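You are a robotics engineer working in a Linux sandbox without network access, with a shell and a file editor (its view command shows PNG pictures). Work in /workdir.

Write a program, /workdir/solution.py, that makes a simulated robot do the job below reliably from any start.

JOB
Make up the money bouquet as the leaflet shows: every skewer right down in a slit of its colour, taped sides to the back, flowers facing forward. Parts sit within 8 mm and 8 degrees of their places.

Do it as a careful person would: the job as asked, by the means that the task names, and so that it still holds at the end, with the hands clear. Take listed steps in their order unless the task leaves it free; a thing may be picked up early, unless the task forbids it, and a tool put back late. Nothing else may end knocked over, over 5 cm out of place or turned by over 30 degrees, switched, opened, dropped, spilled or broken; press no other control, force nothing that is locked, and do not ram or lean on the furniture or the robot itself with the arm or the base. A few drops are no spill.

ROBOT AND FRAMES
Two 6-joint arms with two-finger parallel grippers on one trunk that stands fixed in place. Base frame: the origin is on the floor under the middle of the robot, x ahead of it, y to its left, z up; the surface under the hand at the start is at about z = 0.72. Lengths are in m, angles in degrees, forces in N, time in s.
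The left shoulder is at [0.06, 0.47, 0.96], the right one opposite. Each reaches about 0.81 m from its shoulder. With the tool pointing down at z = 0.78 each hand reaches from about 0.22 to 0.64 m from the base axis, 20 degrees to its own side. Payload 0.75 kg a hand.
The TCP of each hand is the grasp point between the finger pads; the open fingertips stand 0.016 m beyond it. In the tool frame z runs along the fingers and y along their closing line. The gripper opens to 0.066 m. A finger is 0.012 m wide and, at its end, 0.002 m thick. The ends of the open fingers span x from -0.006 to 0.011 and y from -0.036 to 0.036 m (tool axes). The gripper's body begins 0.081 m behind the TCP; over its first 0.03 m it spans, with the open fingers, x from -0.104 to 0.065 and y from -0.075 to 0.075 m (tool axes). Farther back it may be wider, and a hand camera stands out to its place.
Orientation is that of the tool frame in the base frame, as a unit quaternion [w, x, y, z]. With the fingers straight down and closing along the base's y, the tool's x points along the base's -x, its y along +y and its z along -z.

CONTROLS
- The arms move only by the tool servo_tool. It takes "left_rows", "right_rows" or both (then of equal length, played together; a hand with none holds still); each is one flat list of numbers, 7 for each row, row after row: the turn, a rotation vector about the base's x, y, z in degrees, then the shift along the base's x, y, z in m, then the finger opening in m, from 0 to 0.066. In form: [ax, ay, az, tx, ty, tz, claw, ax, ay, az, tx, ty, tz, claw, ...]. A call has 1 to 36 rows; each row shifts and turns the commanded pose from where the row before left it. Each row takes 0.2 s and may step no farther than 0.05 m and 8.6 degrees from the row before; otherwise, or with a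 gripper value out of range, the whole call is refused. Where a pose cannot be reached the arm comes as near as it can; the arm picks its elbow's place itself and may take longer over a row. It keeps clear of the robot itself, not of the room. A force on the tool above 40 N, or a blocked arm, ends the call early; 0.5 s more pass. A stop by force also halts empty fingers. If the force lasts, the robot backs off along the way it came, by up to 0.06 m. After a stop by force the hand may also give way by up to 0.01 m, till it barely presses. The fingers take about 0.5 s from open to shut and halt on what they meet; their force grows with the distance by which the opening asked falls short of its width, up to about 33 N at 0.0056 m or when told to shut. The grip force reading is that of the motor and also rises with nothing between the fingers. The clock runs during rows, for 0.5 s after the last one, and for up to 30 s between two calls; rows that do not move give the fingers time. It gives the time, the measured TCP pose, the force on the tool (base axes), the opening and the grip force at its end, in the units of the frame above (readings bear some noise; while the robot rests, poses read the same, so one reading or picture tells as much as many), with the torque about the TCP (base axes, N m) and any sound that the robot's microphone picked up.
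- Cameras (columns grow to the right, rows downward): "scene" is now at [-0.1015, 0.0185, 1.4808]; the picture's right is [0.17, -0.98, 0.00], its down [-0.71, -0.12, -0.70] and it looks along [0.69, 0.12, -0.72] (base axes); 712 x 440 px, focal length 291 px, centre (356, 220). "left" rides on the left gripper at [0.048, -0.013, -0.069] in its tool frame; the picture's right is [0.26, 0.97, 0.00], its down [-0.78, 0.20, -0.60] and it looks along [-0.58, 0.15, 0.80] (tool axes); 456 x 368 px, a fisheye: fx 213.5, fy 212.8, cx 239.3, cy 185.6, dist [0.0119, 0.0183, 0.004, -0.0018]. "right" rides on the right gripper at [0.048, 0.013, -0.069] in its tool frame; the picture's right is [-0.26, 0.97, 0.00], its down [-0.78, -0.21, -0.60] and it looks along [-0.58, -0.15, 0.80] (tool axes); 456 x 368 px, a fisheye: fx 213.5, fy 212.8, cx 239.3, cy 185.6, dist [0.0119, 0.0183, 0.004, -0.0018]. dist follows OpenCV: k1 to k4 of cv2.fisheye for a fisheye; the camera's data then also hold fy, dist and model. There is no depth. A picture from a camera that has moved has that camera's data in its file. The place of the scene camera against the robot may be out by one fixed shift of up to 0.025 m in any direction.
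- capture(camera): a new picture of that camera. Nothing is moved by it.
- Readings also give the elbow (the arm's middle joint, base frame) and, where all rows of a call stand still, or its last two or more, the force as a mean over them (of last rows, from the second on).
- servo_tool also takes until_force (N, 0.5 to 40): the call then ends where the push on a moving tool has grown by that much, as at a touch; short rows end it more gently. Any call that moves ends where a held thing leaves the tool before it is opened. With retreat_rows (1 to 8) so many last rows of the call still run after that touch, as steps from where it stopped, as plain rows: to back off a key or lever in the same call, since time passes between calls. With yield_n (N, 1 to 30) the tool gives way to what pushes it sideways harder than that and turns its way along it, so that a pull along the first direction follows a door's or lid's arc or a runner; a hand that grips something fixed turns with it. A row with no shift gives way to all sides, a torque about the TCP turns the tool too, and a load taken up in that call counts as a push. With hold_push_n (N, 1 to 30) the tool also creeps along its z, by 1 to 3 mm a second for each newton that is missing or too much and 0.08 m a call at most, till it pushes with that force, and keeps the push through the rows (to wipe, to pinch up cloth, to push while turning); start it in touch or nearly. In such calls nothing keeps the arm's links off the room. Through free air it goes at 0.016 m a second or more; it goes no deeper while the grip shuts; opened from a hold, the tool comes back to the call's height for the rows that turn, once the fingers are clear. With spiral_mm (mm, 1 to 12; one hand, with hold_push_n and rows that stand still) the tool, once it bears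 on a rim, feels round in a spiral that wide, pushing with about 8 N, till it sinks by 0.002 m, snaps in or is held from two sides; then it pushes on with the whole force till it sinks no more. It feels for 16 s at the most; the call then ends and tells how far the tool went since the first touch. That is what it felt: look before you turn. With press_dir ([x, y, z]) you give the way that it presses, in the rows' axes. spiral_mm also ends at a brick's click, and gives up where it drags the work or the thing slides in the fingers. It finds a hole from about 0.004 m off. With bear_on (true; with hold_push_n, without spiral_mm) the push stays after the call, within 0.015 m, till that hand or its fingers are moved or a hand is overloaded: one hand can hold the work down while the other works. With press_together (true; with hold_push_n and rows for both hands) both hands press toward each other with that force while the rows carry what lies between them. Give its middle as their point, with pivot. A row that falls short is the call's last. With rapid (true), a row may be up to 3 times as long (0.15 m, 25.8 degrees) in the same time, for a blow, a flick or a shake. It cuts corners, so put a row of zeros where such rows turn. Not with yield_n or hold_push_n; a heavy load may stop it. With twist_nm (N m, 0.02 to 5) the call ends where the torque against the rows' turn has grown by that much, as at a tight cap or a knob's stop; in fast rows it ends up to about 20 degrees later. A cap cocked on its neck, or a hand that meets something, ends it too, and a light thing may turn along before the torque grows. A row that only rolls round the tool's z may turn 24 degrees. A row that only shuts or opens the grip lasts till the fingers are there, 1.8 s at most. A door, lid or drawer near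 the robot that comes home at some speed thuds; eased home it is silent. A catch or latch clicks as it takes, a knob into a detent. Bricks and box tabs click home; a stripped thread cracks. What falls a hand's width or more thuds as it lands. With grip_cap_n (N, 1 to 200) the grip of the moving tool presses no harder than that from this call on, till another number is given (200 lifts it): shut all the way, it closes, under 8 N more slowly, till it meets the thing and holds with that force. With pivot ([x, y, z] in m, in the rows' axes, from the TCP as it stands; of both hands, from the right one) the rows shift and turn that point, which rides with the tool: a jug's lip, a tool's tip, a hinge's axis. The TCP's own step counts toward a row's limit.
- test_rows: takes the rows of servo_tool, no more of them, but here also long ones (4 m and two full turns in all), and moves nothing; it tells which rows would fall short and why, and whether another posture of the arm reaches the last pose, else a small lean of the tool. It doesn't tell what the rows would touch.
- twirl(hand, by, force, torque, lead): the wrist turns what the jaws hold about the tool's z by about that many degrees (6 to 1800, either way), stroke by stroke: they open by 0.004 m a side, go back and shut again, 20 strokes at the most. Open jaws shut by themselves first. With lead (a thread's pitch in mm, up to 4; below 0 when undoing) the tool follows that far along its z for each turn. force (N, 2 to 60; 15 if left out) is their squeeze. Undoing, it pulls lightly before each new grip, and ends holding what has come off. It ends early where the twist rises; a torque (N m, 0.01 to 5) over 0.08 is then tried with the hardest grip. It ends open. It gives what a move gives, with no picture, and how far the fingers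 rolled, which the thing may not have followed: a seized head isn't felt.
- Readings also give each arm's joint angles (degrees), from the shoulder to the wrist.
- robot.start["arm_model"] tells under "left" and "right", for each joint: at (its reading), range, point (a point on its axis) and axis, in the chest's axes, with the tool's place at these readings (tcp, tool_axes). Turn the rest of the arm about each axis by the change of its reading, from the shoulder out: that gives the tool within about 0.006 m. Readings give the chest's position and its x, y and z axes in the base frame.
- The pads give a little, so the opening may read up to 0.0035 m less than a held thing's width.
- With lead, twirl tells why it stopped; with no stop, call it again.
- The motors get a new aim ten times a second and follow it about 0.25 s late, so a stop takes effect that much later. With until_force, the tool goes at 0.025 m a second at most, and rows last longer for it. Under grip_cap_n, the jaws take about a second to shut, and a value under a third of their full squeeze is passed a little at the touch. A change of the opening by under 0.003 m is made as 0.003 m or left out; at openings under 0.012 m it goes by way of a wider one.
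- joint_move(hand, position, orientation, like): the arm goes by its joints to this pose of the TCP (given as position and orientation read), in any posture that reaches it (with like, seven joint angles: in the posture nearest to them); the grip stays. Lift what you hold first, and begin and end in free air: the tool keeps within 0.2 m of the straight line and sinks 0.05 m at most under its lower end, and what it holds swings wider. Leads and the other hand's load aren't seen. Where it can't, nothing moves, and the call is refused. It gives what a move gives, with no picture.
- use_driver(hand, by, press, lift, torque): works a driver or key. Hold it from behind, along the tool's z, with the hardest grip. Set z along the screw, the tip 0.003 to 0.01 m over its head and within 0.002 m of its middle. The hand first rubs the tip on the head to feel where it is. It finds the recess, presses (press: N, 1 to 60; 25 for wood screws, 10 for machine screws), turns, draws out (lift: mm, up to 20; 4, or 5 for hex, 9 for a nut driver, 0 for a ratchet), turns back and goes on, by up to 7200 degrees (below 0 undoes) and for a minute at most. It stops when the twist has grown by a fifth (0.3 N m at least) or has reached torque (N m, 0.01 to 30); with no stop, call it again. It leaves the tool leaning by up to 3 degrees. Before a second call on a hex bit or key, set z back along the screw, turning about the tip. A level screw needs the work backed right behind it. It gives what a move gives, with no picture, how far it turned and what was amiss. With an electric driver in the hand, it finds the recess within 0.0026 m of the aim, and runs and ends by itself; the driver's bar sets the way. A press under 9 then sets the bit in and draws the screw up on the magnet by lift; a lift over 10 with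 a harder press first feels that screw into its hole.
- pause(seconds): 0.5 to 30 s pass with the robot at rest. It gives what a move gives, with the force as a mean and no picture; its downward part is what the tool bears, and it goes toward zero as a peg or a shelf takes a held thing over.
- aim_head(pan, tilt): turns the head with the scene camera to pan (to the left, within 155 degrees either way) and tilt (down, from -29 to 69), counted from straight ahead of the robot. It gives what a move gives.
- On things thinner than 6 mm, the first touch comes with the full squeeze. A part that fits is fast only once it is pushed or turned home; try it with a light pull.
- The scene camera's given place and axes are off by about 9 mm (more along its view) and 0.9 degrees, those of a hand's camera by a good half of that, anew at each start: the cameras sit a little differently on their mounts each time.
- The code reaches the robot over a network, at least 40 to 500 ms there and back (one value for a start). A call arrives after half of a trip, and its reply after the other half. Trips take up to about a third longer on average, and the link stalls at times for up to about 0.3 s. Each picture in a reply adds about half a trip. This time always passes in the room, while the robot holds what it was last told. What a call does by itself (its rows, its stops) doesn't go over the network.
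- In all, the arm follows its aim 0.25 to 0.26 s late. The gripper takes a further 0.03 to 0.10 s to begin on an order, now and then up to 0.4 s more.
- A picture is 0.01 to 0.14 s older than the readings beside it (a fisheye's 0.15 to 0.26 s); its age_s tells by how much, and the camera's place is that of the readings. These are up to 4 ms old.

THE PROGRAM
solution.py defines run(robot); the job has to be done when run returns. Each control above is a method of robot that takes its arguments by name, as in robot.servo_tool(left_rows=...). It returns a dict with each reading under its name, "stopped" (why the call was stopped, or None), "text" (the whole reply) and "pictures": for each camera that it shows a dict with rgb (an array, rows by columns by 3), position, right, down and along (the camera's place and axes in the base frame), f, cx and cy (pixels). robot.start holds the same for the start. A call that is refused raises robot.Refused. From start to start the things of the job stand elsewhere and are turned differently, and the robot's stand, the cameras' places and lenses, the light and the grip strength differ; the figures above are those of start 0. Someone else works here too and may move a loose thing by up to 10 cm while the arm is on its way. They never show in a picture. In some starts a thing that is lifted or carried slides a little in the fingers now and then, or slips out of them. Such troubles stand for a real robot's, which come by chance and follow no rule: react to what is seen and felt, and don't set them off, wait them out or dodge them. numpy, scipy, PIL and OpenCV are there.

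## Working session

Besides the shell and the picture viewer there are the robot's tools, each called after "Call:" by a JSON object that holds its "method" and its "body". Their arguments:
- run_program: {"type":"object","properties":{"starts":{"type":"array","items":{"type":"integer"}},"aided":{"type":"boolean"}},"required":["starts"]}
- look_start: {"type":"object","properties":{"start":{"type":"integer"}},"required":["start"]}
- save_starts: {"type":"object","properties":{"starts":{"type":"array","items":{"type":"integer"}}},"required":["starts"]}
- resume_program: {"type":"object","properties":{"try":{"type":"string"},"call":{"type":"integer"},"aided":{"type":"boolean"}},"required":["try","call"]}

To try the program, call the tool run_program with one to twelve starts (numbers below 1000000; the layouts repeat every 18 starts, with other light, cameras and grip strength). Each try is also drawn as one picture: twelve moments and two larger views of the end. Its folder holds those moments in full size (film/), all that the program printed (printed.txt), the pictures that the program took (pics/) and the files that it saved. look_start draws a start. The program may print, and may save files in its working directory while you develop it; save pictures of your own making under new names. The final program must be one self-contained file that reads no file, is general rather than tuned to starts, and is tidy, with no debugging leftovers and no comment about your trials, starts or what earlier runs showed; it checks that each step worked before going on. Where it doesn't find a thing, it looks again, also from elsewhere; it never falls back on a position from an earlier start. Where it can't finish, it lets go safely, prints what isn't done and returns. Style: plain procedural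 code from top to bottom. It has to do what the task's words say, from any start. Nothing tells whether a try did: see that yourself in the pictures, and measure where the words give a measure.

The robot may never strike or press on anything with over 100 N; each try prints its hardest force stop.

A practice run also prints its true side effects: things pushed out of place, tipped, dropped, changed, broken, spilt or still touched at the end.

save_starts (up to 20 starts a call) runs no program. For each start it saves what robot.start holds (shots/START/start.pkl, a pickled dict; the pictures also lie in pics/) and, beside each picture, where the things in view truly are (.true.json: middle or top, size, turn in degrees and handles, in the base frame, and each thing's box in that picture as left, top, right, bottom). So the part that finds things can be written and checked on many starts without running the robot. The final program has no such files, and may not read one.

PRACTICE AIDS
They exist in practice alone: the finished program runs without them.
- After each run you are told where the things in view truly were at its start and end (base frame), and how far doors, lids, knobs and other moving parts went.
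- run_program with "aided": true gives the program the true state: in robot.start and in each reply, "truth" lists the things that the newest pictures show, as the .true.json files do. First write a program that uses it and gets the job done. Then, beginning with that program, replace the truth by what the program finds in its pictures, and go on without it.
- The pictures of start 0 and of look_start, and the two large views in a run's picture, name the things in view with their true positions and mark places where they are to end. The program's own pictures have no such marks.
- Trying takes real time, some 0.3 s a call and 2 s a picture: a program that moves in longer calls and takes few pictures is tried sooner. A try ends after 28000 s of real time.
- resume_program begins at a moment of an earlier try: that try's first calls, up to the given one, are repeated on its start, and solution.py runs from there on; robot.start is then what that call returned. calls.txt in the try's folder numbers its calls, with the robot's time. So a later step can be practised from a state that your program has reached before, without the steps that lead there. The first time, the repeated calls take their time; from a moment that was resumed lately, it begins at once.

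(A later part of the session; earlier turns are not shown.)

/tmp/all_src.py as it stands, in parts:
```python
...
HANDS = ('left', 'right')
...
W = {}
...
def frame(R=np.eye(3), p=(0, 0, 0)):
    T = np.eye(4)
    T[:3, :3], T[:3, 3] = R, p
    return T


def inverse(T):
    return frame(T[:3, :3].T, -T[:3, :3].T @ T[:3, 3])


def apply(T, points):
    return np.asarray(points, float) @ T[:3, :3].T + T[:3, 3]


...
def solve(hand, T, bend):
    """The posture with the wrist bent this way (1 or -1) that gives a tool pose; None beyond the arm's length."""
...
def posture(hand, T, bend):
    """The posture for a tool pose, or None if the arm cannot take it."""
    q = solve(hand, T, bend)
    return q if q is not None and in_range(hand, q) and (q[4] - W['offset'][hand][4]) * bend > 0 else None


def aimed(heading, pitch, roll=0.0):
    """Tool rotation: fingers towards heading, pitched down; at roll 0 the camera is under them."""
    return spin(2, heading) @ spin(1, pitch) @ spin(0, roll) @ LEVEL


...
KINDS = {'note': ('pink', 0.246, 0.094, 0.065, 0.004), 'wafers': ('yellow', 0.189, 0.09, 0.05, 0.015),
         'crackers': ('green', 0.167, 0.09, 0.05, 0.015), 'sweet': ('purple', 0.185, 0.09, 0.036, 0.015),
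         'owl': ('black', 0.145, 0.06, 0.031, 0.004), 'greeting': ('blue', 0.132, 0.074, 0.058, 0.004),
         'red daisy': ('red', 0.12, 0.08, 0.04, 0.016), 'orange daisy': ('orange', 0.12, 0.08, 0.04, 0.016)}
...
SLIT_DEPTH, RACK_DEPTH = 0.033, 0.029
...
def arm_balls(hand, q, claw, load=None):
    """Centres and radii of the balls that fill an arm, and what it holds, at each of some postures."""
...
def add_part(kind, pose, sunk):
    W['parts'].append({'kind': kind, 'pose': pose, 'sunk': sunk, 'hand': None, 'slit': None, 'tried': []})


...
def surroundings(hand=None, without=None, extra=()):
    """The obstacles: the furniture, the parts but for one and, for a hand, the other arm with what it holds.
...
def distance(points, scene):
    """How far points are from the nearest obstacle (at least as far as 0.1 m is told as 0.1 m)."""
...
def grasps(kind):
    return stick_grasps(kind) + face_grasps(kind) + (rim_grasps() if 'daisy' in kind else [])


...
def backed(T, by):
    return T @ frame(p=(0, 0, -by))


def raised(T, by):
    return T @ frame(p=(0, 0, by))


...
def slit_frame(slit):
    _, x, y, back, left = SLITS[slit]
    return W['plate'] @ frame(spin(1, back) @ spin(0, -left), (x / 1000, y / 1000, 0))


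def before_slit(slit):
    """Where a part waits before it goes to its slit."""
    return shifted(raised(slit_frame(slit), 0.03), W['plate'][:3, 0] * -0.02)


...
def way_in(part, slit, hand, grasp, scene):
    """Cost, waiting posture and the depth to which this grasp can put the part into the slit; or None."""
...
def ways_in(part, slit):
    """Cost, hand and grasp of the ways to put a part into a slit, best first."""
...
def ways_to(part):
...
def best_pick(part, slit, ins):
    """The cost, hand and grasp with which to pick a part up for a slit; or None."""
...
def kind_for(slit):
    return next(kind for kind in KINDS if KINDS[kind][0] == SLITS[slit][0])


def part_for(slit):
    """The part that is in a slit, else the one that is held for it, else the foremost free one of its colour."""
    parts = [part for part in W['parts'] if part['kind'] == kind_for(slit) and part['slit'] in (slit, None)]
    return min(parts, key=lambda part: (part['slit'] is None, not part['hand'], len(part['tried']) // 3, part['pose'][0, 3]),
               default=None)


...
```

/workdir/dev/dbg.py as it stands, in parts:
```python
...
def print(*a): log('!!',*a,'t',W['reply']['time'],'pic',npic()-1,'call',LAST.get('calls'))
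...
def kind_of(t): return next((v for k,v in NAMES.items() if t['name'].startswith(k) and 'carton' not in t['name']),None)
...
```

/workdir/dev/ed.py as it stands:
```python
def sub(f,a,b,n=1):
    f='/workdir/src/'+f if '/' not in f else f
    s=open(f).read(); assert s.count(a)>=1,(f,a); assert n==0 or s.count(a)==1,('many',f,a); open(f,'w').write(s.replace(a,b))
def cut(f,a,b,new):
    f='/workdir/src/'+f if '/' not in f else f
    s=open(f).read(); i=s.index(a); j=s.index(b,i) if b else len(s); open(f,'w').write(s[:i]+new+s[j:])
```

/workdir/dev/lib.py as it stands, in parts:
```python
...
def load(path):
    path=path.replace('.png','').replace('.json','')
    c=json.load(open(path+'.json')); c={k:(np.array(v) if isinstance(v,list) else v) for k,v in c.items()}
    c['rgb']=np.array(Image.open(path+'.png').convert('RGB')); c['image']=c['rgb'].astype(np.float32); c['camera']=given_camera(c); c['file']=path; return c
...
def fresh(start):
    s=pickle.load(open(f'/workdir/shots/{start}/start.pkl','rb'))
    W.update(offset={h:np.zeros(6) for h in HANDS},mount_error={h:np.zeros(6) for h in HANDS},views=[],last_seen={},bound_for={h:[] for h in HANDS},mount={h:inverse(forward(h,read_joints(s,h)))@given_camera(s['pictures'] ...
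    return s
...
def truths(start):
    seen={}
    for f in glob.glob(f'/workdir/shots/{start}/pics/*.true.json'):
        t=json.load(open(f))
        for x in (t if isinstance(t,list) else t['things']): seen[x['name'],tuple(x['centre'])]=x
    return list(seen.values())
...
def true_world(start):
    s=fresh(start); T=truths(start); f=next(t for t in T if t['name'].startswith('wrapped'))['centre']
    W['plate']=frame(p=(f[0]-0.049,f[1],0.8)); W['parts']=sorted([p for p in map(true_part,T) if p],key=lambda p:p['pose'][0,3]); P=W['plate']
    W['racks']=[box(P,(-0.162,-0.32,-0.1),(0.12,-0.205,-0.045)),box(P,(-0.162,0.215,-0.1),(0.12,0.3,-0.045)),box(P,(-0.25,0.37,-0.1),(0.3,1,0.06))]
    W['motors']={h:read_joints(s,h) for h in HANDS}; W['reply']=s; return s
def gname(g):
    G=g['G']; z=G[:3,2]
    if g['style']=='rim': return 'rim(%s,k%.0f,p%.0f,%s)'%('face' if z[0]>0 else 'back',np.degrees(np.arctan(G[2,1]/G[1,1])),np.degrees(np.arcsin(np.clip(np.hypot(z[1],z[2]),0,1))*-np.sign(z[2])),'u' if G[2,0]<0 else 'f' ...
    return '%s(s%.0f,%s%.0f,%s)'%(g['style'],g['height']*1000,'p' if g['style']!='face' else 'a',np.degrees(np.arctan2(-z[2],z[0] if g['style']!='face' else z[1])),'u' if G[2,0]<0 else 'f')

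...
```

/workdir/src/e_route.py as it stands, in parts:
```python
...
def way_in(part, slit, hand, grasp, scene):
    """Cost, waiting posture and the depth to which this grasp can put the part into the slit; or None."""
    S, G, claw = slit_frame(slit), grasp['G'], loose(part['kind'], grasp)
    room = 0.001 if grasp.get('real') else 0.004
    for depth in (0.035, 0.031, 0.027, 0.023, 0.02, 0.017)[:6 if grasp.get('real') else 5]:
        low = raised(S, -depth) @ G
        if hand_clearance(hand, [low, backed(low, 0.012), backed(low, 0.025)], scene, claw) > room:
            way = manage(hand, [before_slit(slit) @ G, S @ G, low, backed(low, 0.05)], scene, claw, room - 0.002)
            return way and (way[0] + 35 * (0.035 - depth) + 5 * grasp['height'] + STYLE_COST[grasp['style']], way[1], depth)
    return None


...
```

```bash
cd /workdir && cat > /tmp/c.py <<'E'
exec(open('/workdir/dev/lib.py').read())
fresh(0); W['grasps']={k:grasps(k) for k in KINDS}
print([ (t['name'][:12],t['centre'][:2]) for t in truths(6)][:30])
for st in (1,3):
    true_world(st); W.pop('ways_in',None); print(W['plate'][:3,3])
    for slit in range(8):
        p=part_for(slit)
        if slit in (4,5,7):
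            I=ways_in(p,slit); sc=surroundings(without=p)
            for h in HANDS: print(st,slit,h,*['%.1f %s d%.0f'%(c,gname(g),1000*way_in(p,slit,h,g,sc)[2]) for c,hh,g in I if hh==h][:4])
        p['pose']=raised(slit_frame(slit),-SLIT_DEPTH); p['slit']=slit; p['sunk']=SLIT_DEPTH
E
python3 /tmp/c.py
```

```text
[('banknote on ', [0.342, 0.155]), ('banknote on ', [0.402, 0.2]), ('banknote on ', [0.462, 0.155]), ('banknote on ', [0.522, 0.2]), ('banknote on ', [0.582, 0.155]), ('yellow wafer', [0.577, -0.305]), ('green cracke', [0.538, -0.38]), ('purple sweet', [0.497, -0.305]), ('blue greetin', [0.464, -0.38]), ('black owl on', [0.424, -0.305]), ('orange silk ', [0.336, -0.019]), ('yellow wafer', [0.33, 0.725]), ('green cracke', [0.41, 0.725]), ('purple sweet', [0.32, 0.57]), ('green cracke', [0.41, 0.808]), ('purple sweet', [0.32, 0.5])]
[ 0.54 -0.08  0.8 ]
1 4 left
1 4 right 4.2 face(s226,a60,u) d35 4.2 face(s226,a60,f) d35 4.3 face(s226,a45,u) d35 4.4 face(s226,a75,u) d35
1 5 left
1 5 right 0.5 front(s58,p30,u) d35 0.6 front(s63,p25,u) d35 0.6 front(s68,p20,u) d35 0.7 front(s55,p30,u) d35
1 7 left
1 7 right 1.1 front(s63,p25,u) d23 1.1 front(s68,p20,u) d23 1.1 front(s58,p30,u) d23 1.2 front(s60,p25,u) d20
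[ 0.49 -0.13  0.8 ]
3 4 left
3 4 right 4.2 face(s226,a75,u) d35 4.2 face(s226,a60,u) d35 4.2 face(s226,a90,u) d35 4.2 face(s226,a75,f) d35
3 5 left
3 5 right 0.5 front(s58,p30,u) d35 0.6 front(s63,p25,u) d35 0.6 front(s68,p20,u) d35 0.7 front(s55,p30,u) d35
3 7 left
3 7 right 1.1 front(s63,p25,u) d23 1.1 front(s68,p20,u) d23 1.1 front(s58,p30,u) d23 1.2 front(s60,p25,u) d20
```

```bash
cd /workdir && cat > /tmp/c.py <<'E'
exec(open('/workdir/dev/lib.py').read())
fresh(0); W['grasps']={k:grasps(k) for k in KINDS}
for st in (0,1,3):
    true_world(st)
    for slit in range(5):
        p=part_for(slit)
        if slit==4:
            sc=surroundings(without=p); S=slit_frame(slit)
            for h,pitch in ((0.05,35),(0.055,35),(0.05,40)):
                G=frame(aimed(0,pitch,0),(0,0,h))@frame(p=(0,0,-0.008)); low=raised(S,-0.02)@G
                for hand in HANDS:
                    o=[]
                    for T in [before_slit(slit)@G,S@G,low,backed(low,0.05)]:
                        for b in (1,-1):
                            q=posture(hand,T,b)
                            if q is not None:
                                c,r=arm_balls(hand,q,0.014); d=distance(c,sc)[0]-r; o.append('b%d %.0f@%d'%(b,d.min()*1000,d.argmin()))
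                        o.append('|')
                    print(st,h,pitch,hand,*o,np.degrees(solve(hand,low,1)).round() if solve(hand,low,1) is not None else None)
        p['pose']=raised(slit_frame(slit),-SLIT_DEPTH); p['slit']=slit; p['sunk']=SLIT_DEPTH
E
python3 /tmp/c.py
```

```text
0 0.05 35 left | | | | None
0 0.05 35 right b1 17@13 b-1 17@13 | b1 3@19 b-1 3@19 | b1 6@45 b-1 6@45 | b1 28@36 b-1 28@36 | [ 51.  42.  86. -74.  22. 132.]
0 0.055 35 left | | | | None
0 0.055 35 right b1 17@13 b-1 17@13 | b1 1@19 b-1 1@19 | b1 9@45 b-1 9@45 | b1 32@30 b-1 32@30 | [ 50.  41.  86. -73.  22. 131.]
0 0.05 40 left | | | | None
0 0.05 40 right b1 17@13 b-1 17@13 | b1 3@19 b-1 3@19 | b1 7@12 b-1 7@12 | b1 31@12 b-1 31@12 | [ 49.  41.  85. -57.  19. 115.]
1 0.05 35 left | | | | None
1 0.05 35 right | | | b1 28@36 b-1 28@36 | [ 38.  37.  96. -96.  12. 146.]
1 0.055 35 left | | | | None
1 0.055 35 right | | | b1 32@30 b-1 32@30 | [ 37.  36.  96. -94.  11. 144.]
1 0.05 40 left | | | | None
1 0.05 40 right | | | | [ 36.  37.  94. -58.   8. 107.]
3 0.05 35 left | | | | None
3 0.05 35 right | b-1 3@19 | b-1 6@45 | b-1 28@36 | [  36.   28.  114. -134.   15. -175.]
3 0.055 35 left | | | | None
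3 0.055 35 right | b-1 1@19 | b-1 9@45 | b-1 32@30 | [  36.   27.  114. -134.   14. -176.]
3 0.05 40 left | | | | None
3 0.05 40 right | | | | [  34.   27.  112. -134.    7. -178.]
```

```bash
cd /workdir && cat > /tmp/e4.py <<'E'
exec(open('/workdir/dev/ed.py').read())
sub('e_route.py',"scene, claw, room - 0.002)","scene, claw - 0.008, room - 0.003)")
L='/workdir/dev/lib.py'
sub(L,"f=next(t for t in T if t['name'].startswith('wrapped'))['centre']\n","f=next((t['centre'] for t in T if t['name'].startswith('wrapped')),None) or np.array(min((t['centre'] for t in T if 'note' in t['name']),key=first))+(0.193,-0.235,0)\n")
E
python3 /tmp/e4.py; export OPENBLAS_NUM_THREADS=1; SL='(4,7,9,10,11)' python3 dev/w1.py 0 1 2 3 4 5 6 7 8 > /tmp/o1 & SL='(4,7,9,10,11)' python3 dev/w1.py 9 10 11 12 13 14 15 16 17 > /tmp/o2; wait; cat /tmp/o1 /tmp/o2 | grep -v "^{"
```

```text
== 0 20s 4:L f>F(s49,p35,u) d20 | 7:R f>e>F(s68,p20,u) d23 | 9:R F(s57,p35,u) d23 | 10:R e(s48,p-140,f)>f(s100,a120,f) d35 | 11:R e(s18,p140,u)>rim(f,k-45,p48,f) d35
== 1 19s 4:L f>F(s54,p30,u) d20 | 7:R f>e>F(s68,p20,u) d23 | 9:R F(s57,p35,u) d23 | 10:R e(s58,p160,u)>f(s100,a120,f) d35 | 11:L e(s58,p160,u)>f(s100,a60,f) d35
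== 2 19s 4:L f>F(s49,p35,u) d20 | 7:R f>F(s68,p20,u) d23 | 9:R F(s57,p35,u) d23 | 10:R e(s28,p-180,f)>f(s100,a120,f) d35 | 11:L e(s68,p-180,u)>f(s100,a60,f) d35
== 3 20s 4:L f>F(s54,p30,u) d20 | 7:R f>e>F(s68,p20,u) d23 | 9:R F(s57,p35,u) d23 | 10:R e(s18,p-140,f)>f(s100,a120,f) d35 | 11:L e(s58,p160,u)>f(s100,a60,f) d35
== 4 20s 4:L f>F(s49,p35,u) d20 | 7:R f>e>F(s68,p20,u) d23 | 9:R F(s57,p35,u) d23 | 10:R e(s18,p-180,u)>f(s100,a120,f) d35 | 11:L rim(back,k45,p-0,u)>f(s100,a60,f) d35
== 5 21s 4:L f>F(s49,p35,u) d20 | 7:R f>e>F(s68,p20,u) d23 | 9:R F(s57,p35,u) d23 | 10:R e(s28,p-180,u)>f(s100,a120,f) d35 | 11:R e(s18,p-160,f)>rim(f,k-45,p48,f) d35
== 6 17s 4:L f>F(s49,p35,u) d20 | 7:R f>e>F(s68,p20,u) d23 | 9:R F(s57,p35,u) d23 | 10:ghost ins47 | 11:L e(s18,p-180,u)>f(s100,a75,u) d35
== 7 16s 4:L f>F(s49,p35,u) d20 | 7:R f>e>F(s68,p20,u) d23 | 9:R F(s57,p35,u) d23 | 10:NONE ins59 | 11:NONE ins61
== 8 20s 4:L f>F(s49,p35,u) d20 | 7:R f>F(s68,p20,u) d23 | 9:R f>F(s60,p30,u) d23 | 10:R rim(back,k-15,p0,f)>f(s100,a120,f) d35 | 11:R e(s18,p-180,u)>rim(f,k-30,p32,u) d35
== 9 19s 4:L f>F(s49,p35,u) d20 | 7:R f>F(s68,p20,u) d23 | 9:R f>F(s60,p30,u) d23 | 10:R e(s18,p-160,u)>f(s100,a120,f) d35 | 11:L e(s18,p-160,f)>f(s100,a75,u) d35
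== 10 18s 4:L f>F(s49,p35,u) d20 | 7:R f>e>F(s68,p20,u) d23 | 9:R F(s57,p35,u) d23 | 10:R e(s48,p-140,f)>f(s100,a120,f) d35 | 11:L rim(back,k0,p-0,f)>f(s100,a75,f) d35
== 11 19s 4:L f>F(s54,p30,u) d20 | 7:R f>e>F(s68,p20,u) d23 | 9:R F(s57,p35,u) d23 | 10:R e(s48,p-160,f)>f(s100,a120,f) d35 | 11:R e(s58,p-180,u)>e(s18,p-60,u)>f(s100,a75,u) d35
== 12 20s 4:L f>F(s49,p35,u) d20 | 7:R f>F(s68,p20,u) d23 | 9:R F(s57,p35,u) d23 | 10:R e(s28,p-180,u)>f(s100,a120,f) d35 | 11:R e(s18,p160,u)>rim(f,k-45,p48,u) d35
== 13 20s 4:L f>F(s49,p35,u) d20 | 7:R f>F(s68,p20,u) d23 | 9:R f>F(s60,p30,u) d23 | 10:R e(s18,p-180,u)>f(s100,a120,f) d35 | 11:R rim(back,k-30,p32,u)>e(s18,p-60,u)>f(s100,a75,u) d35
== 14 19s 4:L f>F(s49,p35,u) d20 | 7:R f>e>F(s68,p20,u) d23 | 9:R F(s49,p45,u) d20 | 10:R e(s28,p-180,u)>f(s100,a120,f) d35 | 11:R e(s28,p160,u)>rim(f,k-0,p-32,f)>f(s100,a75,f) d35
== 15 21s 4:L f>F(s49,p35,u) d20 | 7:R f>e>F(s68,p20,u) d23 | 9:R F(s57,p35,u) d23 | 10:R e(s38,p-140,f)>f(s100,a120,f) d35 | 11:L e(s38,p-180,u)>f(s100,a75,u) d35
== 16 18s 4:L f>F(s49,p35,u) d20 | 7:R f>e>F(s68,p20,u) d23 | 9:R F(s57,p35,u) d23 | 10:R e(s18,p-140,f)>f(s100,a120,f) d35 | 11:R e(s18,p160,u)>rim(f,k-45,p48,f) d35
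== 17 18s 4:L f>F(s49,p35,u) d20 | 7:R f>e>F(s68,p20,u) d23 | 9:R F(s49,p45,u) d20 | 10:R e(s18,p-180,u)>f(s100,a120,f) d35 | 11:R e(s58,p-180,f)>e(s18,p-0,u)>f(s100,a75,u) d35
```

Call:
{"method": "look_start", "body": {"start": 7}}

```text
time: 0.0
left_position: [0.4184, 0.7646, 1.0071]
left_orientation: [-0.006, -0.002, 1.0, -0.005]
left_force: [-0.2, -0.4, 0.4]
left_torque: [0.01, 0.01, -0.01]
left_opening: 0.0659
left_gripper_force: 0.1
left_joint angles: [-39.4, 22.0, 0.0, 69.7, 0.0, 89.3, -39.3]
left_elbow: [0.1888, 0.576, 1.216]
right_position: [0.3132, -0.1629, 1.0828]
right_orientation: [-0.005, -0.002, 1.0, -0.006]
right_force: [-0.2, -1.4, 1.2]
right_torque: [0.02, -0.04, 0.02]
right_opening: 0.0659
right_gripper_force: 0.0
right_joint angles: [50.5, 8.5, 0.0, 74.9, 0.0, 97.6, 50.2]
right_elbow: [0.1261, -0.3899, 1.2478]
chest position: [0.0001, 0.0001, 0.9601]
chest axes: [[1.0, 0.0, 0.0], [0.0, 1.0, 0.0], [0.0, 0.0, 1.0]]
head pan, tilt: [-1.5, 47.3]
pictures: runs/030_start7/pics/000_scene.png, runs/030_start7/pics/000_right.png, runs/030_start7/pics/000_left.png
```

```bash
cd /workdir && python3 - <<'E'
exec(open('/workdir/dev/lib.py').read())
for st in range(18):
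    true_world(st); print(st,W['plate'][:2,3],*['%s %s y%d t%d'%(t['name'][:3],np.round((t['centre']-W['plate'][:3,3])*1000).astype(int),t['yaw'],t['tilt']) for t in truths(st) if 'daisy' in t['name']])
E
grep -n "settle\|add .*daisy\|plate " runs/026_start7/log.txt | head -12 | cut -c1-200
```

```text
0 [0.49 0.02] red [-200 -176  -72] y157 t90 ora [-146 -123  -72] y-139 t90
1 [ 0.54 -0.08] red [-111  -96  -72] y-11 t90 ora [-183    1  -72] y-118 t90
2 [0.44 0.02] red [-180 -160  -72] y117 t90 ora [-130  -13  -72] y-112 t90
3 [ 0.49 -0.13] red [-141 -144  -72] y32 t90 ora [-150   44  -72] y-164 t90
4 [ 0.44 -0.03] red [-115 -306  -38] y121 t90 ora [-131   23  -72] y-176 t90
5 [0.49 0.02] red [-224 -142  -72] y16 t90 ora [-148 -112  -72] y-144 t90
6 [ 0.49 -0.08] ora [-150   61  -72] y38 t90
7 [ 0.54 -0.03] red [-93  41 -72] y-178 t90 ora [ 159 -183  -72] y-29 t90
8 [0.44 0.07] red [-138 -118  -75] y-130 t84 ora [-131 -124  -72] y109 t90
9 [0.44 0.07] red [ -49 -313  -38] y176 t90 ora [-144   52  -72] y168 t90
10 [ 0.49 -0.08] red [-196 -164  -72] y-30 t90 ora [-108  107  -72] y-179 t90
11 [ 0.54 -0.08] red [-178 -164  -72] y-169 t90 ora [-146   -2  -72] y145 t90
12 [0.44 0.02] red [-143  -11  -72] y-118 t90 ora [-138  -86  -72] y-99 t90
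13 [0.44 0.02] red [-143 -112  -72] y-179 t90 ora [ -71 -322  -49] y116 t63
14 [ 0.44 -0.13] red [-123 -155  -72] y-118 t90 ora [-174  -53  -72] y55 t90
15 [ 0.44 -0.08] red [-154 -117  -72] y164 t90 ora [-127  136  -72] y-71 t90
16 [0.49 0.02] red [ 153 -351  -72] y161 t90 ora [-187 -176  -72] y88 t90
17 [ 0.44 -0.13] red [-143 -255  -38] y124 t90 ora [-135 -139  -72] y102 t90
5:plate [543.4 -34.1 801.7] off [ 7.4 -4.1  4.7] 17 offsets [ 1.2  0.7 -1.9 -3.6  0.3 -2. ] [-0.2 -0.2 -0.3 -1.7  0.3 -6.1]
18:  settle ('down', 'tape 0.95 body 0.40', 'true-est [ 2.3 -0.7  1.9] tilt 90/90 yaw -178')
19:  add red daisy [-93.5 -18.3 -64.1]
22:  settle False
25:  settle False
28:  settle False
29:  settle False
31:  settle ('UP', 'tape 0.22 body 0.32', 'true-est [3.7 1.  1.4] tilt 90/93 yaw -29')
32:  add orange daisy [ 126.2 -236.7  -74.2]
137:  settle False
138:  settle False
140:  settle False
```

View /workdir/runs/030_start7/pics/000_scene.png

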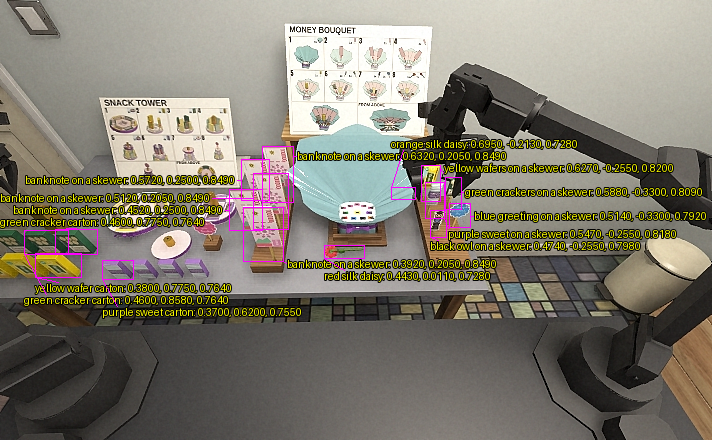

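```bash
cd /workdir && cat > dev/w2.py <<'E'
"""w2.py RUN..: daisy plans from the poses measured in a run, with all else in the bouquet"""
exec(open('/workdir/dev/lib.py').read())
def daisy_world(run):
    REC,w=pickle.load(open(glob.glob(f'/workdir/runs/{run}*')[0]+'/rec.pkl','rb')); fresh(0)
    W.update([r for r in REC if r[0]=='check'][0][2]); W.pop('ways_in',None); W['reply']={h+'_opening':0.04 for h in HANDS}
    W['parts']=[p for p in W['parts'] if 'daisy' in p['kind']]
    for slit in range(10): add_part(kind_for(slit),raised(slit_frame(slit),-SLIT_DEPTH),SLIT_DEPTH); W['parts'][-1]['slit']=slit
if __name__=='__main__':
  W['grasps']={k:grasps(k) for k in KINDS if 'daisy' in k}
  for run in sys.argv[1:]:
    daisy_world(run)
    for slit in (10,11):
        p=part_for(slit); T=inverse(W['plate'])@p['pose']; O=ways_to(p); r=best_pick(p,slit,ways_in(p,slit))
        print(run,slit,'tip',T[:3,3]*1000,'head',apply(T,(0,0,0.1))*1000,'down' if T[2,0]>0 else 'UP',len(O),*['%s %.1f %s'%(h[0],c,gname(g)) for c,h,g in O[:3]],'=>',r and (r[1],' > '.join(map(gname,r[2]))))
        p.update(pose=raised(slit_frame(slit),-SLIT_DEPTH),slit=slit)
E
python3 dev/w2.py 026_start7 026_start6 026_start0 026_start3; python3 - <<'E'
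exec(open('/workdir/dev/lib.py').read())
print([(t['name'],t['centre'],t['size']) for t in truths(7) if not kind_of(t)] if 'kind_of' in globals() else [(t['name'],t['centre'],t['size']) for t in truths(7) if 'skewer' not in t['name'] and 'carton' not in t['name']])
E
```

```text
026_start7 10 tip [-93.34 -19.32 -64.08] head [-97.32  80.6  -64.07] down 1 l 1.3 rim(back,k45,p32,f) => ('left', 'rim(back,k45,p32,f) > edge(s18,p-60,u) > face(s100,a120,f)')
026_start7 11 tip [ 128.7  -235.33  -74.22] head [ 176.09 -147.41  -79.22] UP 0 => None
026_start6 10 tip [ 141.61 -234.92  -54.61] head [ 145.07 -332.24  -77.37] down 0 => None
026_start6 11 tip [-188.67  104.73  -64.14] head [-129.27   24.28  -63.96] down 137 r 0.3 edge(s18,p160,u) r 0.3 edge(s58,p-180,f) l 0.4 edge(s28,p-180,u) => ('left', 'edge(s18,p-180,u) > face(s100,a75,u)')
026_start0 10 tip [-223.03 -232.37  -64.88] head [-185.63 -139.66  -62.61] down 129 r 0.3 edge(s58,p-140,f) r 0.3 edge(s38,p140,u) r 0.3 edge(s28,p140,u) => ('right', 'edge(s58,p-140,f) > face(s100,a120,f)')
026_start0 11 tip [-105.91 -167.42  -65.06] head [-172.76  -93.05  -65.26] down 180 r 0.3 edge(s18,p140,u) r 0.3 edge(s28,p140,u) r 0.3 edge(s38,p140,u) => ('right', 'edge(s18,p140,u) > rim(face,k-45,p48,f)')
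026_start3 10 tip [-173.13  -93.24  -65.38] head [-118.96 -177.28  -63.81] down 125 r 0.3 edge(s58,p-140,f) r 0.3 edge(s48,p-140,f) r 0.3 edge(s38,p-140,f) => ('right', 'edge(s28,p-140,f) > face(s100,a120,f)')
026_start3 11 tip [-135.96  -15.88  -63.06] head [-162.76   80.39  -66.81] down 111 r 0.3 edge(s18,p160,u) r 0.3 edge(s18,p-180,u) r 0.3 edge(s28,p160,u) => ('left', 'edge(s58,p160,u) > face(s100,a60,f)')
[('red silk daisy', [0.443, 0.011, 0.728], [0.04, 0.016, 0.12]), ('orange silk daisy', [0.695, -0.213, 0.728], [0.04, 0.016, 0.12])]
```

```bash
cd /workdir; wc -l src/*.py; cat dev/mk.sh; cat dev/y1.py; cat src/a_head.py src/b_move.py
```

```text
  212 src/a_head.py
  198 src/b_move.py
  157 src/c_plate.py
  253 src/d_room.py
  233 src/e_route.py
  147 src/f_look.py
  265 src/g_stick.py
  281 src/h_find.py
  248 src/i_handle.py
  107 src/j_job.py
 2101 total
#!/bin/bash
cd /workdir; cat src/*.py dev/dbg.py "$@" > solution.py; python3 -m py_compile solution.py
LIMIT=2400
def experiment(robot):
    wake(robot); W['grasps']={kind:grasps(kind) for kind in KINDS}; prepare()
    for slit in range(12):
        if not fill(slit) and any(map(held,HANDS)): return
    for hand in HANDS: park(hand)
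    picture('scene')
"""Make up the money bouquet: every skewer goes, face forward, into the slit of its colour."""
from itertools import product

import cv2
import numpy as np
from scipy import ndimage
from scipy.optimize import least_squares, linear_sum_assignment
from scipy.sparse.csgraph import dijkstra
from scipy.spatial import cKDTree
from scipy.spatial.distance import cdist
from scipy.spatial.transform import Rotation

HANDS = ('left', 'right')
SIDE = {'left': 1.0, 'right': -1.0}
OTHER = {'left': 'right', 'right': 'left'}
UP = np.array([0.0, 0.0, 1.0])
RANDOM = np.random.default_rng(1)

# Everything that is learnt while the program runs.
W = {}


class Trouble(Exception):
    """A step did not work out."""


# ---------------------------------------------------------------- geometry

def turn(axis, angle):
    """Rotation(s) by angle (radians) about x, y or z (axis 0, 1, 2)."""
    angle = np.asarray(angle, float)
    i, j = (axis + 1) % 3, (axis + 2) % 3
    R = np.zeros(angle.shape + (3, 3))
    R[..., axis, axis] = 1
    R[..., i, i] = R[..., j, j] = np.cos(angle)
    R[..., j, i] = np.sin(angle)
    R[..., i, j] = -R[..., j, i]
    return R


def spin(axis, degrees):
    return turn(axis, np.radians(degrees))


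def frame(R=np.eye(3), p=(0, 0, 0)):
    T = np.eye(4)
    T[:3, :3], T[:3, 3] = R, p
    return T


def inverse(T):
    return frame(T[:3, :3].T, -T[:3, :3].T @ T[:3, 3])


def apply(T, points):
    return np.asarray(points, float) @ T[:3, :3].T + T[:3, 3]


def shifted(T, step):
    return frame(T[:3, :3], T[:3, 3] + step)


def nudge(x):
    """The frame of a small motion: rotation vector, then shift."""
    return frame(cv2.Rodrigues(np.array(x[:3], float))[0], x[3:6])


def rotvec(R):
    return Rotation.from_matrix(R).as_rotvec()


def gap(A, B):
    """The small motion, in A's axes, that takes frame A to frame B."""
    D = inverse(A) @ B
    return np.r_[rotvec(D[:3, :3]), D[:3, 3]]


def unit(v):
    v = np.asarray(v, float)
    return v / (np.linalg.norm(v, axis=-1, keepdims=True) + 1e-12)


def norm(v):
    return np.linalg.norm(v, axis=-1)


# ---------------------------------------------------------------- arms

UPPER_ARM, FOREARM, HAND_LENGTH = np.array([0.06, 0, 0.3]), 0.3, 0.1996
JOINT_LOW = np.radians([-170, -98, 20, -168, -100, -168])
JOINT_HIGH = np.radians([170, 64, 170, 168, 120, 168])
LEAST_BEND = np.radians(12)
LEVEL = np.array([[0, 0, 1.0], [0, 1, 0], [-1, 0, 0]])


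def shoulder(hand):
    return np.array([0.06, 0.47 * SIDE[hand], 0.96])


def links(hand, q):
    """Tool rotation, TCP, wrist, elbow and the crook of the upper arm, for one or many postures."""
    q, s = np.asarray(q), SIDE[hand]
    upper = turn(2, -s * q[..., 0]) @ turn(1, q[..., 1])
    fore = upper @ turn(1, q[..., 2] - np.pi / 2)
    palm = fore @ turn(0, -s * q[..., 3]) @ turn(1, q[..., 4]) @ turn(0, -s * q[..., 5])
    elbow = shoulder(hand) + upper @ UPPER_ARM
    wrist = elbow + FOREARM * fore[..., 0]
    return palm @ LEVEL, wrist + HAND_LENGTH * palm[..., 0], wrist, elbow, elbow - UPPER_ARM[0] * upper[..., 0]


def forward(hand, q):
    return frame(*links(hand, q)[:2])


def solve(hand, T, bend):
    """The posture with the wrist bent this way (1 or -1) that gives a tool pose; None beyond the arm's length."""
    s, upper = SIDE[hand], norm(UPPER_ARM)
    palm = T[:3, :3] @ LEVEL.T
    w = T[:3, 3] - HAND_LENGTH * palm[:, 0] - shoulder(hand)
    d = norm(w)
    if not 0.05 < d < upper + FOREARM - 1e-4:
        return None
    heading, rise = np.arctan2(w[1], w[0]), np.arctan2(w[2], np.hypot(w[0], w[1]))
    a = np.arccos((upper ** 2 + d * d - FOREARM ** 2) / (2 * upper * d))
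    b = np.arccos((FOREARM ** 2 + d * d - upper ** 2) / (2 * FOREARM * d))
    q2 = np.pi / 2 - rise - a - np.arctan2(UPPER_ARM[0], UPPER_ARM[2])
    M = (turn(2, heading) @ turn(1, b - rise)).T @ palm
    return np.array([-s * heading, q2, b - rise + np.pi / 2 - q2, -s * np.arctan2(bend * M[1, 0], -bend * M[2, 0]),
                     bend * np.arccos(np.clip(M[0, 0], -1, 1)), -s * np.arctan2(bend * M[0, 1], bend * M[0, 2])])


def in_range(hand, q):
    """Whether postures lie well within the joints' ranges, with the wrist not straight."""
    motor = q - W['offset'][hand]
    return np.all((motor > JOINT_LOW) & (motor < JOINT_HIGH), -1) & (abs(motor[..., 4]) > LEAST_BEND)


def posture(hand, T, bend):
    """The posture for a tool pose, or None if the arm cannot take it."""
    q = solve(hand, T, bend)
    return q if q is not None and in_range(hand, q) and (q[4] - W['offset'][hand][4]) * bend > 0 else None


def aimed(heading, pitch, roll=0.0):
    """Tool rotation: fingers towards heading, pitched down; at roll 0 the camera is under them."""
    return spin(2, heading) @ spin(1, pitch) @ spin(0, roll) @ LEVEL


def read_pose(reply, hand):
    w, x, y, z = reply[hand + '_orientation']
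    return frame(Rotation.from_quat([x, y, z, w]).as_matrix(), reply[hand + '_position'])


def read_joints(reply, hand):
    """The motors' angles, refined with the more finely given TCP position."""
    q = np.radians(np.delete(reply[hand + '_joint angles'], 2))
    tcp = links(hand, np.vstack([q, q + 1e-5 * np.eye(6)]))[1]
    J = (tcp[1:] - tcp[0]).T / 1e-5
    return q + J.T @ np.linalg.solve(J @ J.T + 0.05 * np.eye(3), reply[hand + '_position'] - tcp[0])


# ---------------------------------------------------------------- cameras

def given_camera(pic):
    u, _, v = np.linalg.svd(np.array([pic['right'], pic['down'], pic['along']]).T)
    return frame(u @ v, pic['position'])


def lens_factor(pic, angle):
    k, a2 = pic['dist'], angle * angle
    return 1 + a2 * (k[0] + a2 * (k[1] + a2 * (k[2] + a2 * k[3])))


def project(pic, points, camera=None):
    """Pixels of points, seen from the picture's camera or from the given camera pose."""
    camera = pic['camera'] if camera is None else camera
    P = (np.asarray(points, float) - camera[:3, 3]) @ camera[:3, :3]
    if pic.get('dist') is None:
        scale = 1 / np.maximum(P[..., 2], 1e-3)
    else:
        r = np.hypot(P[..., 0], P[..., 1]) + 1e-12
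        angle = np.arctan2(r, P[..., 2])
        scale = angle * lens_factor(pic, np.minimum(angle, 1.6)) / r
    return np.stack([pic['cx'] + pic['f'] * scale * P[..., 0],
                     pic['cy'] + pic.get('fy', pic['f']) * scale * P[..., 1]], -1)


def rays(pic, pixels):
    """Unit directions, in the base frame, through pixels."""
    pixels = np.asarray(pixels, float)
    x, y = (pixels[..., 0] - pic['cx']) / pic['f'], (pixels[..., 1] - pic['cy']) / pic.get('fy', pic['f'])
    r = np.hypot(x, y) + 1e-12
    angle = np.arctan(r)
    if pic.get('dist') is not None:
        for _ in range(8):
            angle = r / lens_factor(pic, angle)
    return np.stack([np.sin(angle) * x / r, np.sin(angle) * y / r, np.cos(angle)], -1) @ pic['camera'][:3, :3].T


def on_level(pic, pixels, height):
    """Where the rays through pixels meet a level plane."""
    d, origin = rays(pic, pixels), pic['camera'][:3, 3]
    return origin + d * ((height - origin[2]) / np.minimum(d[..., 2], -1e-3))[..., None]


def sample(image, pixels):
    """The image's values at pixels (any shape, ending in 2)."""
    flat = np.asarray(pixels, np.float32).reshape(-1, 2)
    count = len(flat)
    flat = np.resize(flat, (count // 1024 + 1, 1024, 2))
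    values = cv2.remap(image, flat, None, cv2.INTER_LINEAR, borderMode=cv2.BORDER_CONSTANT)
    return values.reshape((-1,) + image.shape[2:])[:count].reshape(np.shape(pixels)[:-1] + image.shape[2:])


# ---------------------------------------------------------------- moving

JOINT_STIFFNESS = np.array([80, 80, 80, 50, 40, 40])


def take_reply(reply):
    W['reply'] = reply
    for hand in HANDS:
        W['motors'][hand] = read_joints(reply, hand)


def joints(hand):
    """The arm's true posture."""
    return W['motors'][hand] + W['offset'][hand]


def tool(hand):
    return forward(hand, joints(hand))


def drag(hand, q):
    """By how much the arm's weight bends the joints from their commands, and by how much friction holds them back."""
    _, _, wrist, elbow, _ = links(hand, q)
    outward = turn(2, -SIDE[hand] * q[0])[:, 0]
    sag = np.array([0, (2.2 * wrist + 0.5 * elbow - 2.7 * shoulder(hand)) @ outward, 2.1 * (wrist - elbow) @ outward, 0, 0, 0])
    return np.radians(sag), np.radians([0.15, max(0.3, 0.75 * sag[1]), 0.5, 0.22, 0.25, 0.2])


def command_for(hand, q, way):
    """The command that brings the arm to rest at posture q when its joints come from the given ways."""
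    sag, friction = drag(hand, q)
    return q - W['offset'][hand] + friction * way - sag + W['trim'][hand]


def play(hand, commands, claw=None, rest=1, **options):
    """Run through joint commands as rows; False if the robot stopped or fell short."""
    claw = W['claw'][hand] if claw is None else claw
    poses = [forward(hand, q) for q in [W['command'][hand]] + list(commands)]
    rows = [[*np.degrees(rotvec(B[:3, :3] @ A[:3, :3].T)), *(B[:3, 3] - A[:3, 3]), claw] for A, B in zip(poses, poses[1:])]
    rows += [[0, 0, 0, 0, 0, 0, claw]] * rest
    W['claw'][hand] = claw
    for first in range(0, len(rows), 36):
        flat = [float(value) for row in rows[first:first + 36] for value in row]
        reply = W['robot'].servo_tool(**{hand + '_rows': flat}, **options)
        take_reply(reply)
        if reply['stopped'] or any('out of reach' in key for key in reply):
            W['command'][hand] = W['motors'][hand]
            by_joints(hand, joints(hand))
            if 'left the tool' in (reply['stopped'] or '') and held(hand):
                lose(held(hand))
            return False
    if len(commands):
        W['command'][hand] = commands[-1]
    return True


def by_joints(hand, q):
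    """Go by the joints to a nearby posture. Unlike rows, this passes a straight wrist and sets the command afresh."""
    W['trim'][hand], W['way'][hand] = np.zeros(6), np.zeros(6)
    command = command_for(hand, q, 0)
    T = forward(hand, command)
    try:
        take_reply(W['robot'].joint_move(hand=hand, position=T[:3, 3].tolist(),
                                         orientation=np.roll(Rotation.from_matrix(T[:3, :3]).as_quat(), 1).tolist(),
                                         like=np.degrees(np.insert(command, 2, 0)).tolist()))
    except W['robot'].Refused:
        return False
    W['command'][hand] = W['motors'][hand] if W['reply']['stopped'] else command
    return not W['reply']['stopped']


def divide(hand, path, step):
    """Postures along a path, so close together that the tool goes no farther than step from one to the next."""
    out = [path[0]]
    for a, b in zip(path, path[1:]):
        R, tcp = links(hand, np.linspace(a, b, 9))[:2]
        angle = norm(rotvec(R[1:] @ R[:-1].transpose(0, 2, 1))).max() * 8
        count = int(max(norm(np.diff(tcp, axis=0)).max() * 8 / step, angle / (step * 3), abs(b - a).max() / (step * 4))) + 1
        out += list(np.linspace(a, b, count + 1)[1:])
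    return out


def lead_for(hand, q, force):
    """By how much the soft joints' commands must lead for the TCP to exert this force."""
    tcp = links(hand, np.vstack([q, q + 1e-5 * np.eye(6)]))[1]
    return (tcp[1:] - tcp[0]) @ force / 1e-5 / JOINT_STIFFNESS


def follow(hand, path, step=0.03, learn=0.7, force=np.zeros(3), **options):
    """Move from the present posture through the postures of path, allowing for friction and sag."""
    before = joints(hand)
    path, way, commands = divide(hand, [before] + list(path), step), W['way'][hand], []
    for a, b in zip(path, path[1:]):
        way = np.where(abs(b - a) > 2e-4, np.sign(b - a), way)
        commands.append(command_for(hand, b, way) + lead_for(hand, b, force))
    if not play(hand, divide(hand, [W['command'][hand]] + commands, 0.042)[1:], **options):
        return False
    W['way'][hand] = way
    W['trim'][hand] = np.clip(W['trim'][hand] + learn * (path[-1] - joints(hand)), -0.035, 0.035)
    return True


def straight(hand, q, T):
    """Postures that take the tool from posture q in a straight line to T; None if some are out of reach."""
    start = forward(hand, q)
    d = gap(start, T)
    count = int(max(norm(d[3:]) / 0.01, norm(d[:3]) / 0.06)) + 1
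    path = [posture(hand, start @ nudge(d * (k + 1) / count), np.sign(q[4])) for k in range(count)]
    if any(p is None for p in path) or abs(np.diff([q] + path, axis=0)).max() > 0.6:
        return None
    return path


def glide(hand, T, step=0.012, **options):
    path = straight(hand, joints(hand), T)
    if path is None:
        raise Trouble('out of reach')
    return follow(hand, path, step, **options)


def creep(hand, step, point=(0, 0, 0), twist=(0, 0, 0)):
    """Shift the command by a small step and turn it about a point of the tool, both in the base's axes."""
    old, way = W['command'][hand], W['way'][hand]
    C = forward(hand, old)
    R = nudge([*twist, 0, 0, 0])[:3, :3] @ C[:3, :3]
    new = solve(hand, frame(R, apply(C, point) + step - R @ point), np.sign(old[4]))
    if new is None or abs(new - old).max() > 0.5:
        raise Trouble('out of reach')
    if abs(new[1] - old[1]) > 0.0008:
        # The shoulder follows a change of direction only once the command has crossed its friction.
        back = np.sign(new[1] - old[1]) - way[1]
        new[1] += 0.85 * back * drag(hand, new)[1][1]
        way[1] += back
    if not play(hand, divide(hand, [old, new], 0.005)[1:], rest=0):
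        raise Trouble('the hand met something')


def home_in(hand, T, heading, distances, point=(0, 0, 0), within=0.001):
    """Bring a point of the tool to its place in pose T by way of stops at these distances before it; gives the miss.

    The joints' friction stays the same as long as they keep going one way, so each step can correct the last.
    """
    for stop in (*distances, 0, 0, 0, 0):
        miss = apply(T, point) - stop * heading - apply(tool(hand), point)
        along = miss @ heading
        if not stop and norm(miss - along * heading) < within and along < 1.5 * within:
            break
        creep(hand, 0.8 * (miss - along * heading) + 0.9 * max(along, 0.3 * along) * heading, point,
              rotvec(T[:3, :3] @ tool(hand)[:3, :3].T) * (0.7 if stop > 0.003 else 0))
    note_trim(hand)
    return apply(tool(hand), point) - apply(T, point)


def note_trim(hand):
    """Take the command as the right one for where the arm now stands free."""
    error = W['command'][hand] - command_for(hand, joints(hand), W['way'][hand])
    W['trim'][hand] = np.clip(W['trim'][hand] + error, -0.02, 0.02)


def grip(hand, opening, **options):
    """Set the fingers; gives the opening that they come to."""
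    play(hand, [], opening, rest=3, **options)
    return W['reply'][hand + '_opening']


def unhidden(pic, hand, claw):
    """A mask of the picture that leaves out the hand's own fingers."""
    mask, balls, camera = np.ones(pic['image'].shape[:2], np.float32), hand_balls(hand, claw)[:42], camera_in_tool(hand)
    for centre, radius in zip(project(pic, balls[:, :3], camera), pic['f'] * balls[:, 3] / norm(balls[:, :3] - camera[:3, 3])):
        cv2.circle(mask, (int(centre[0]), int(centre[1])), int(radius * 1.15), 0, -1)
    return mask


def picture(name):
    """A new picture, with its camera's best known pose."""
    pic = dict(W['robot'].capture(camera=name)['pictures'][name])
    pic['image'], pic['name'] = np.asarray(pic['rgb'], np.float32), name
    if name in HANDS:
        pic['motors'] = W['motors'][name]
        pic['camera'] = tool(name) @ camera_in_tool(name)
        pic['open'] = unhidden(pic, name, W['reply'][name + '_opening'])
    else:
        pic['camera'], pic['open'] = given_camera(pic), np.ones(pic['image'].shape[:2], np.float32)
    return pic


def wake(robot):
    """Set up what is known from the first readings."""
    W.update(robot=robot, views=[], parts=[], racks=[], last_seen={}, motors={})
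    W.update(whites={hand: [] for hand in HANDS}, bound_for={hand: [] for hand in HANDS})
    take_reply(robot.start)
    W['claw'] = {hand: 0.066 for hand in HANDS}
    for key in ('offset', 'mount_error', 'trim', 'way'):
        W[key] = {hand: np.zeros(6) for hand in HANDS}
    W['command'] = {hand: command_for(hand, joints(hand), 0) for hand in HANDS}
    W['mount'] = {hand: inverse(tool(hand)) @ given_camera(robot.start['pictures'][hand]) for hand in HANDS}
```

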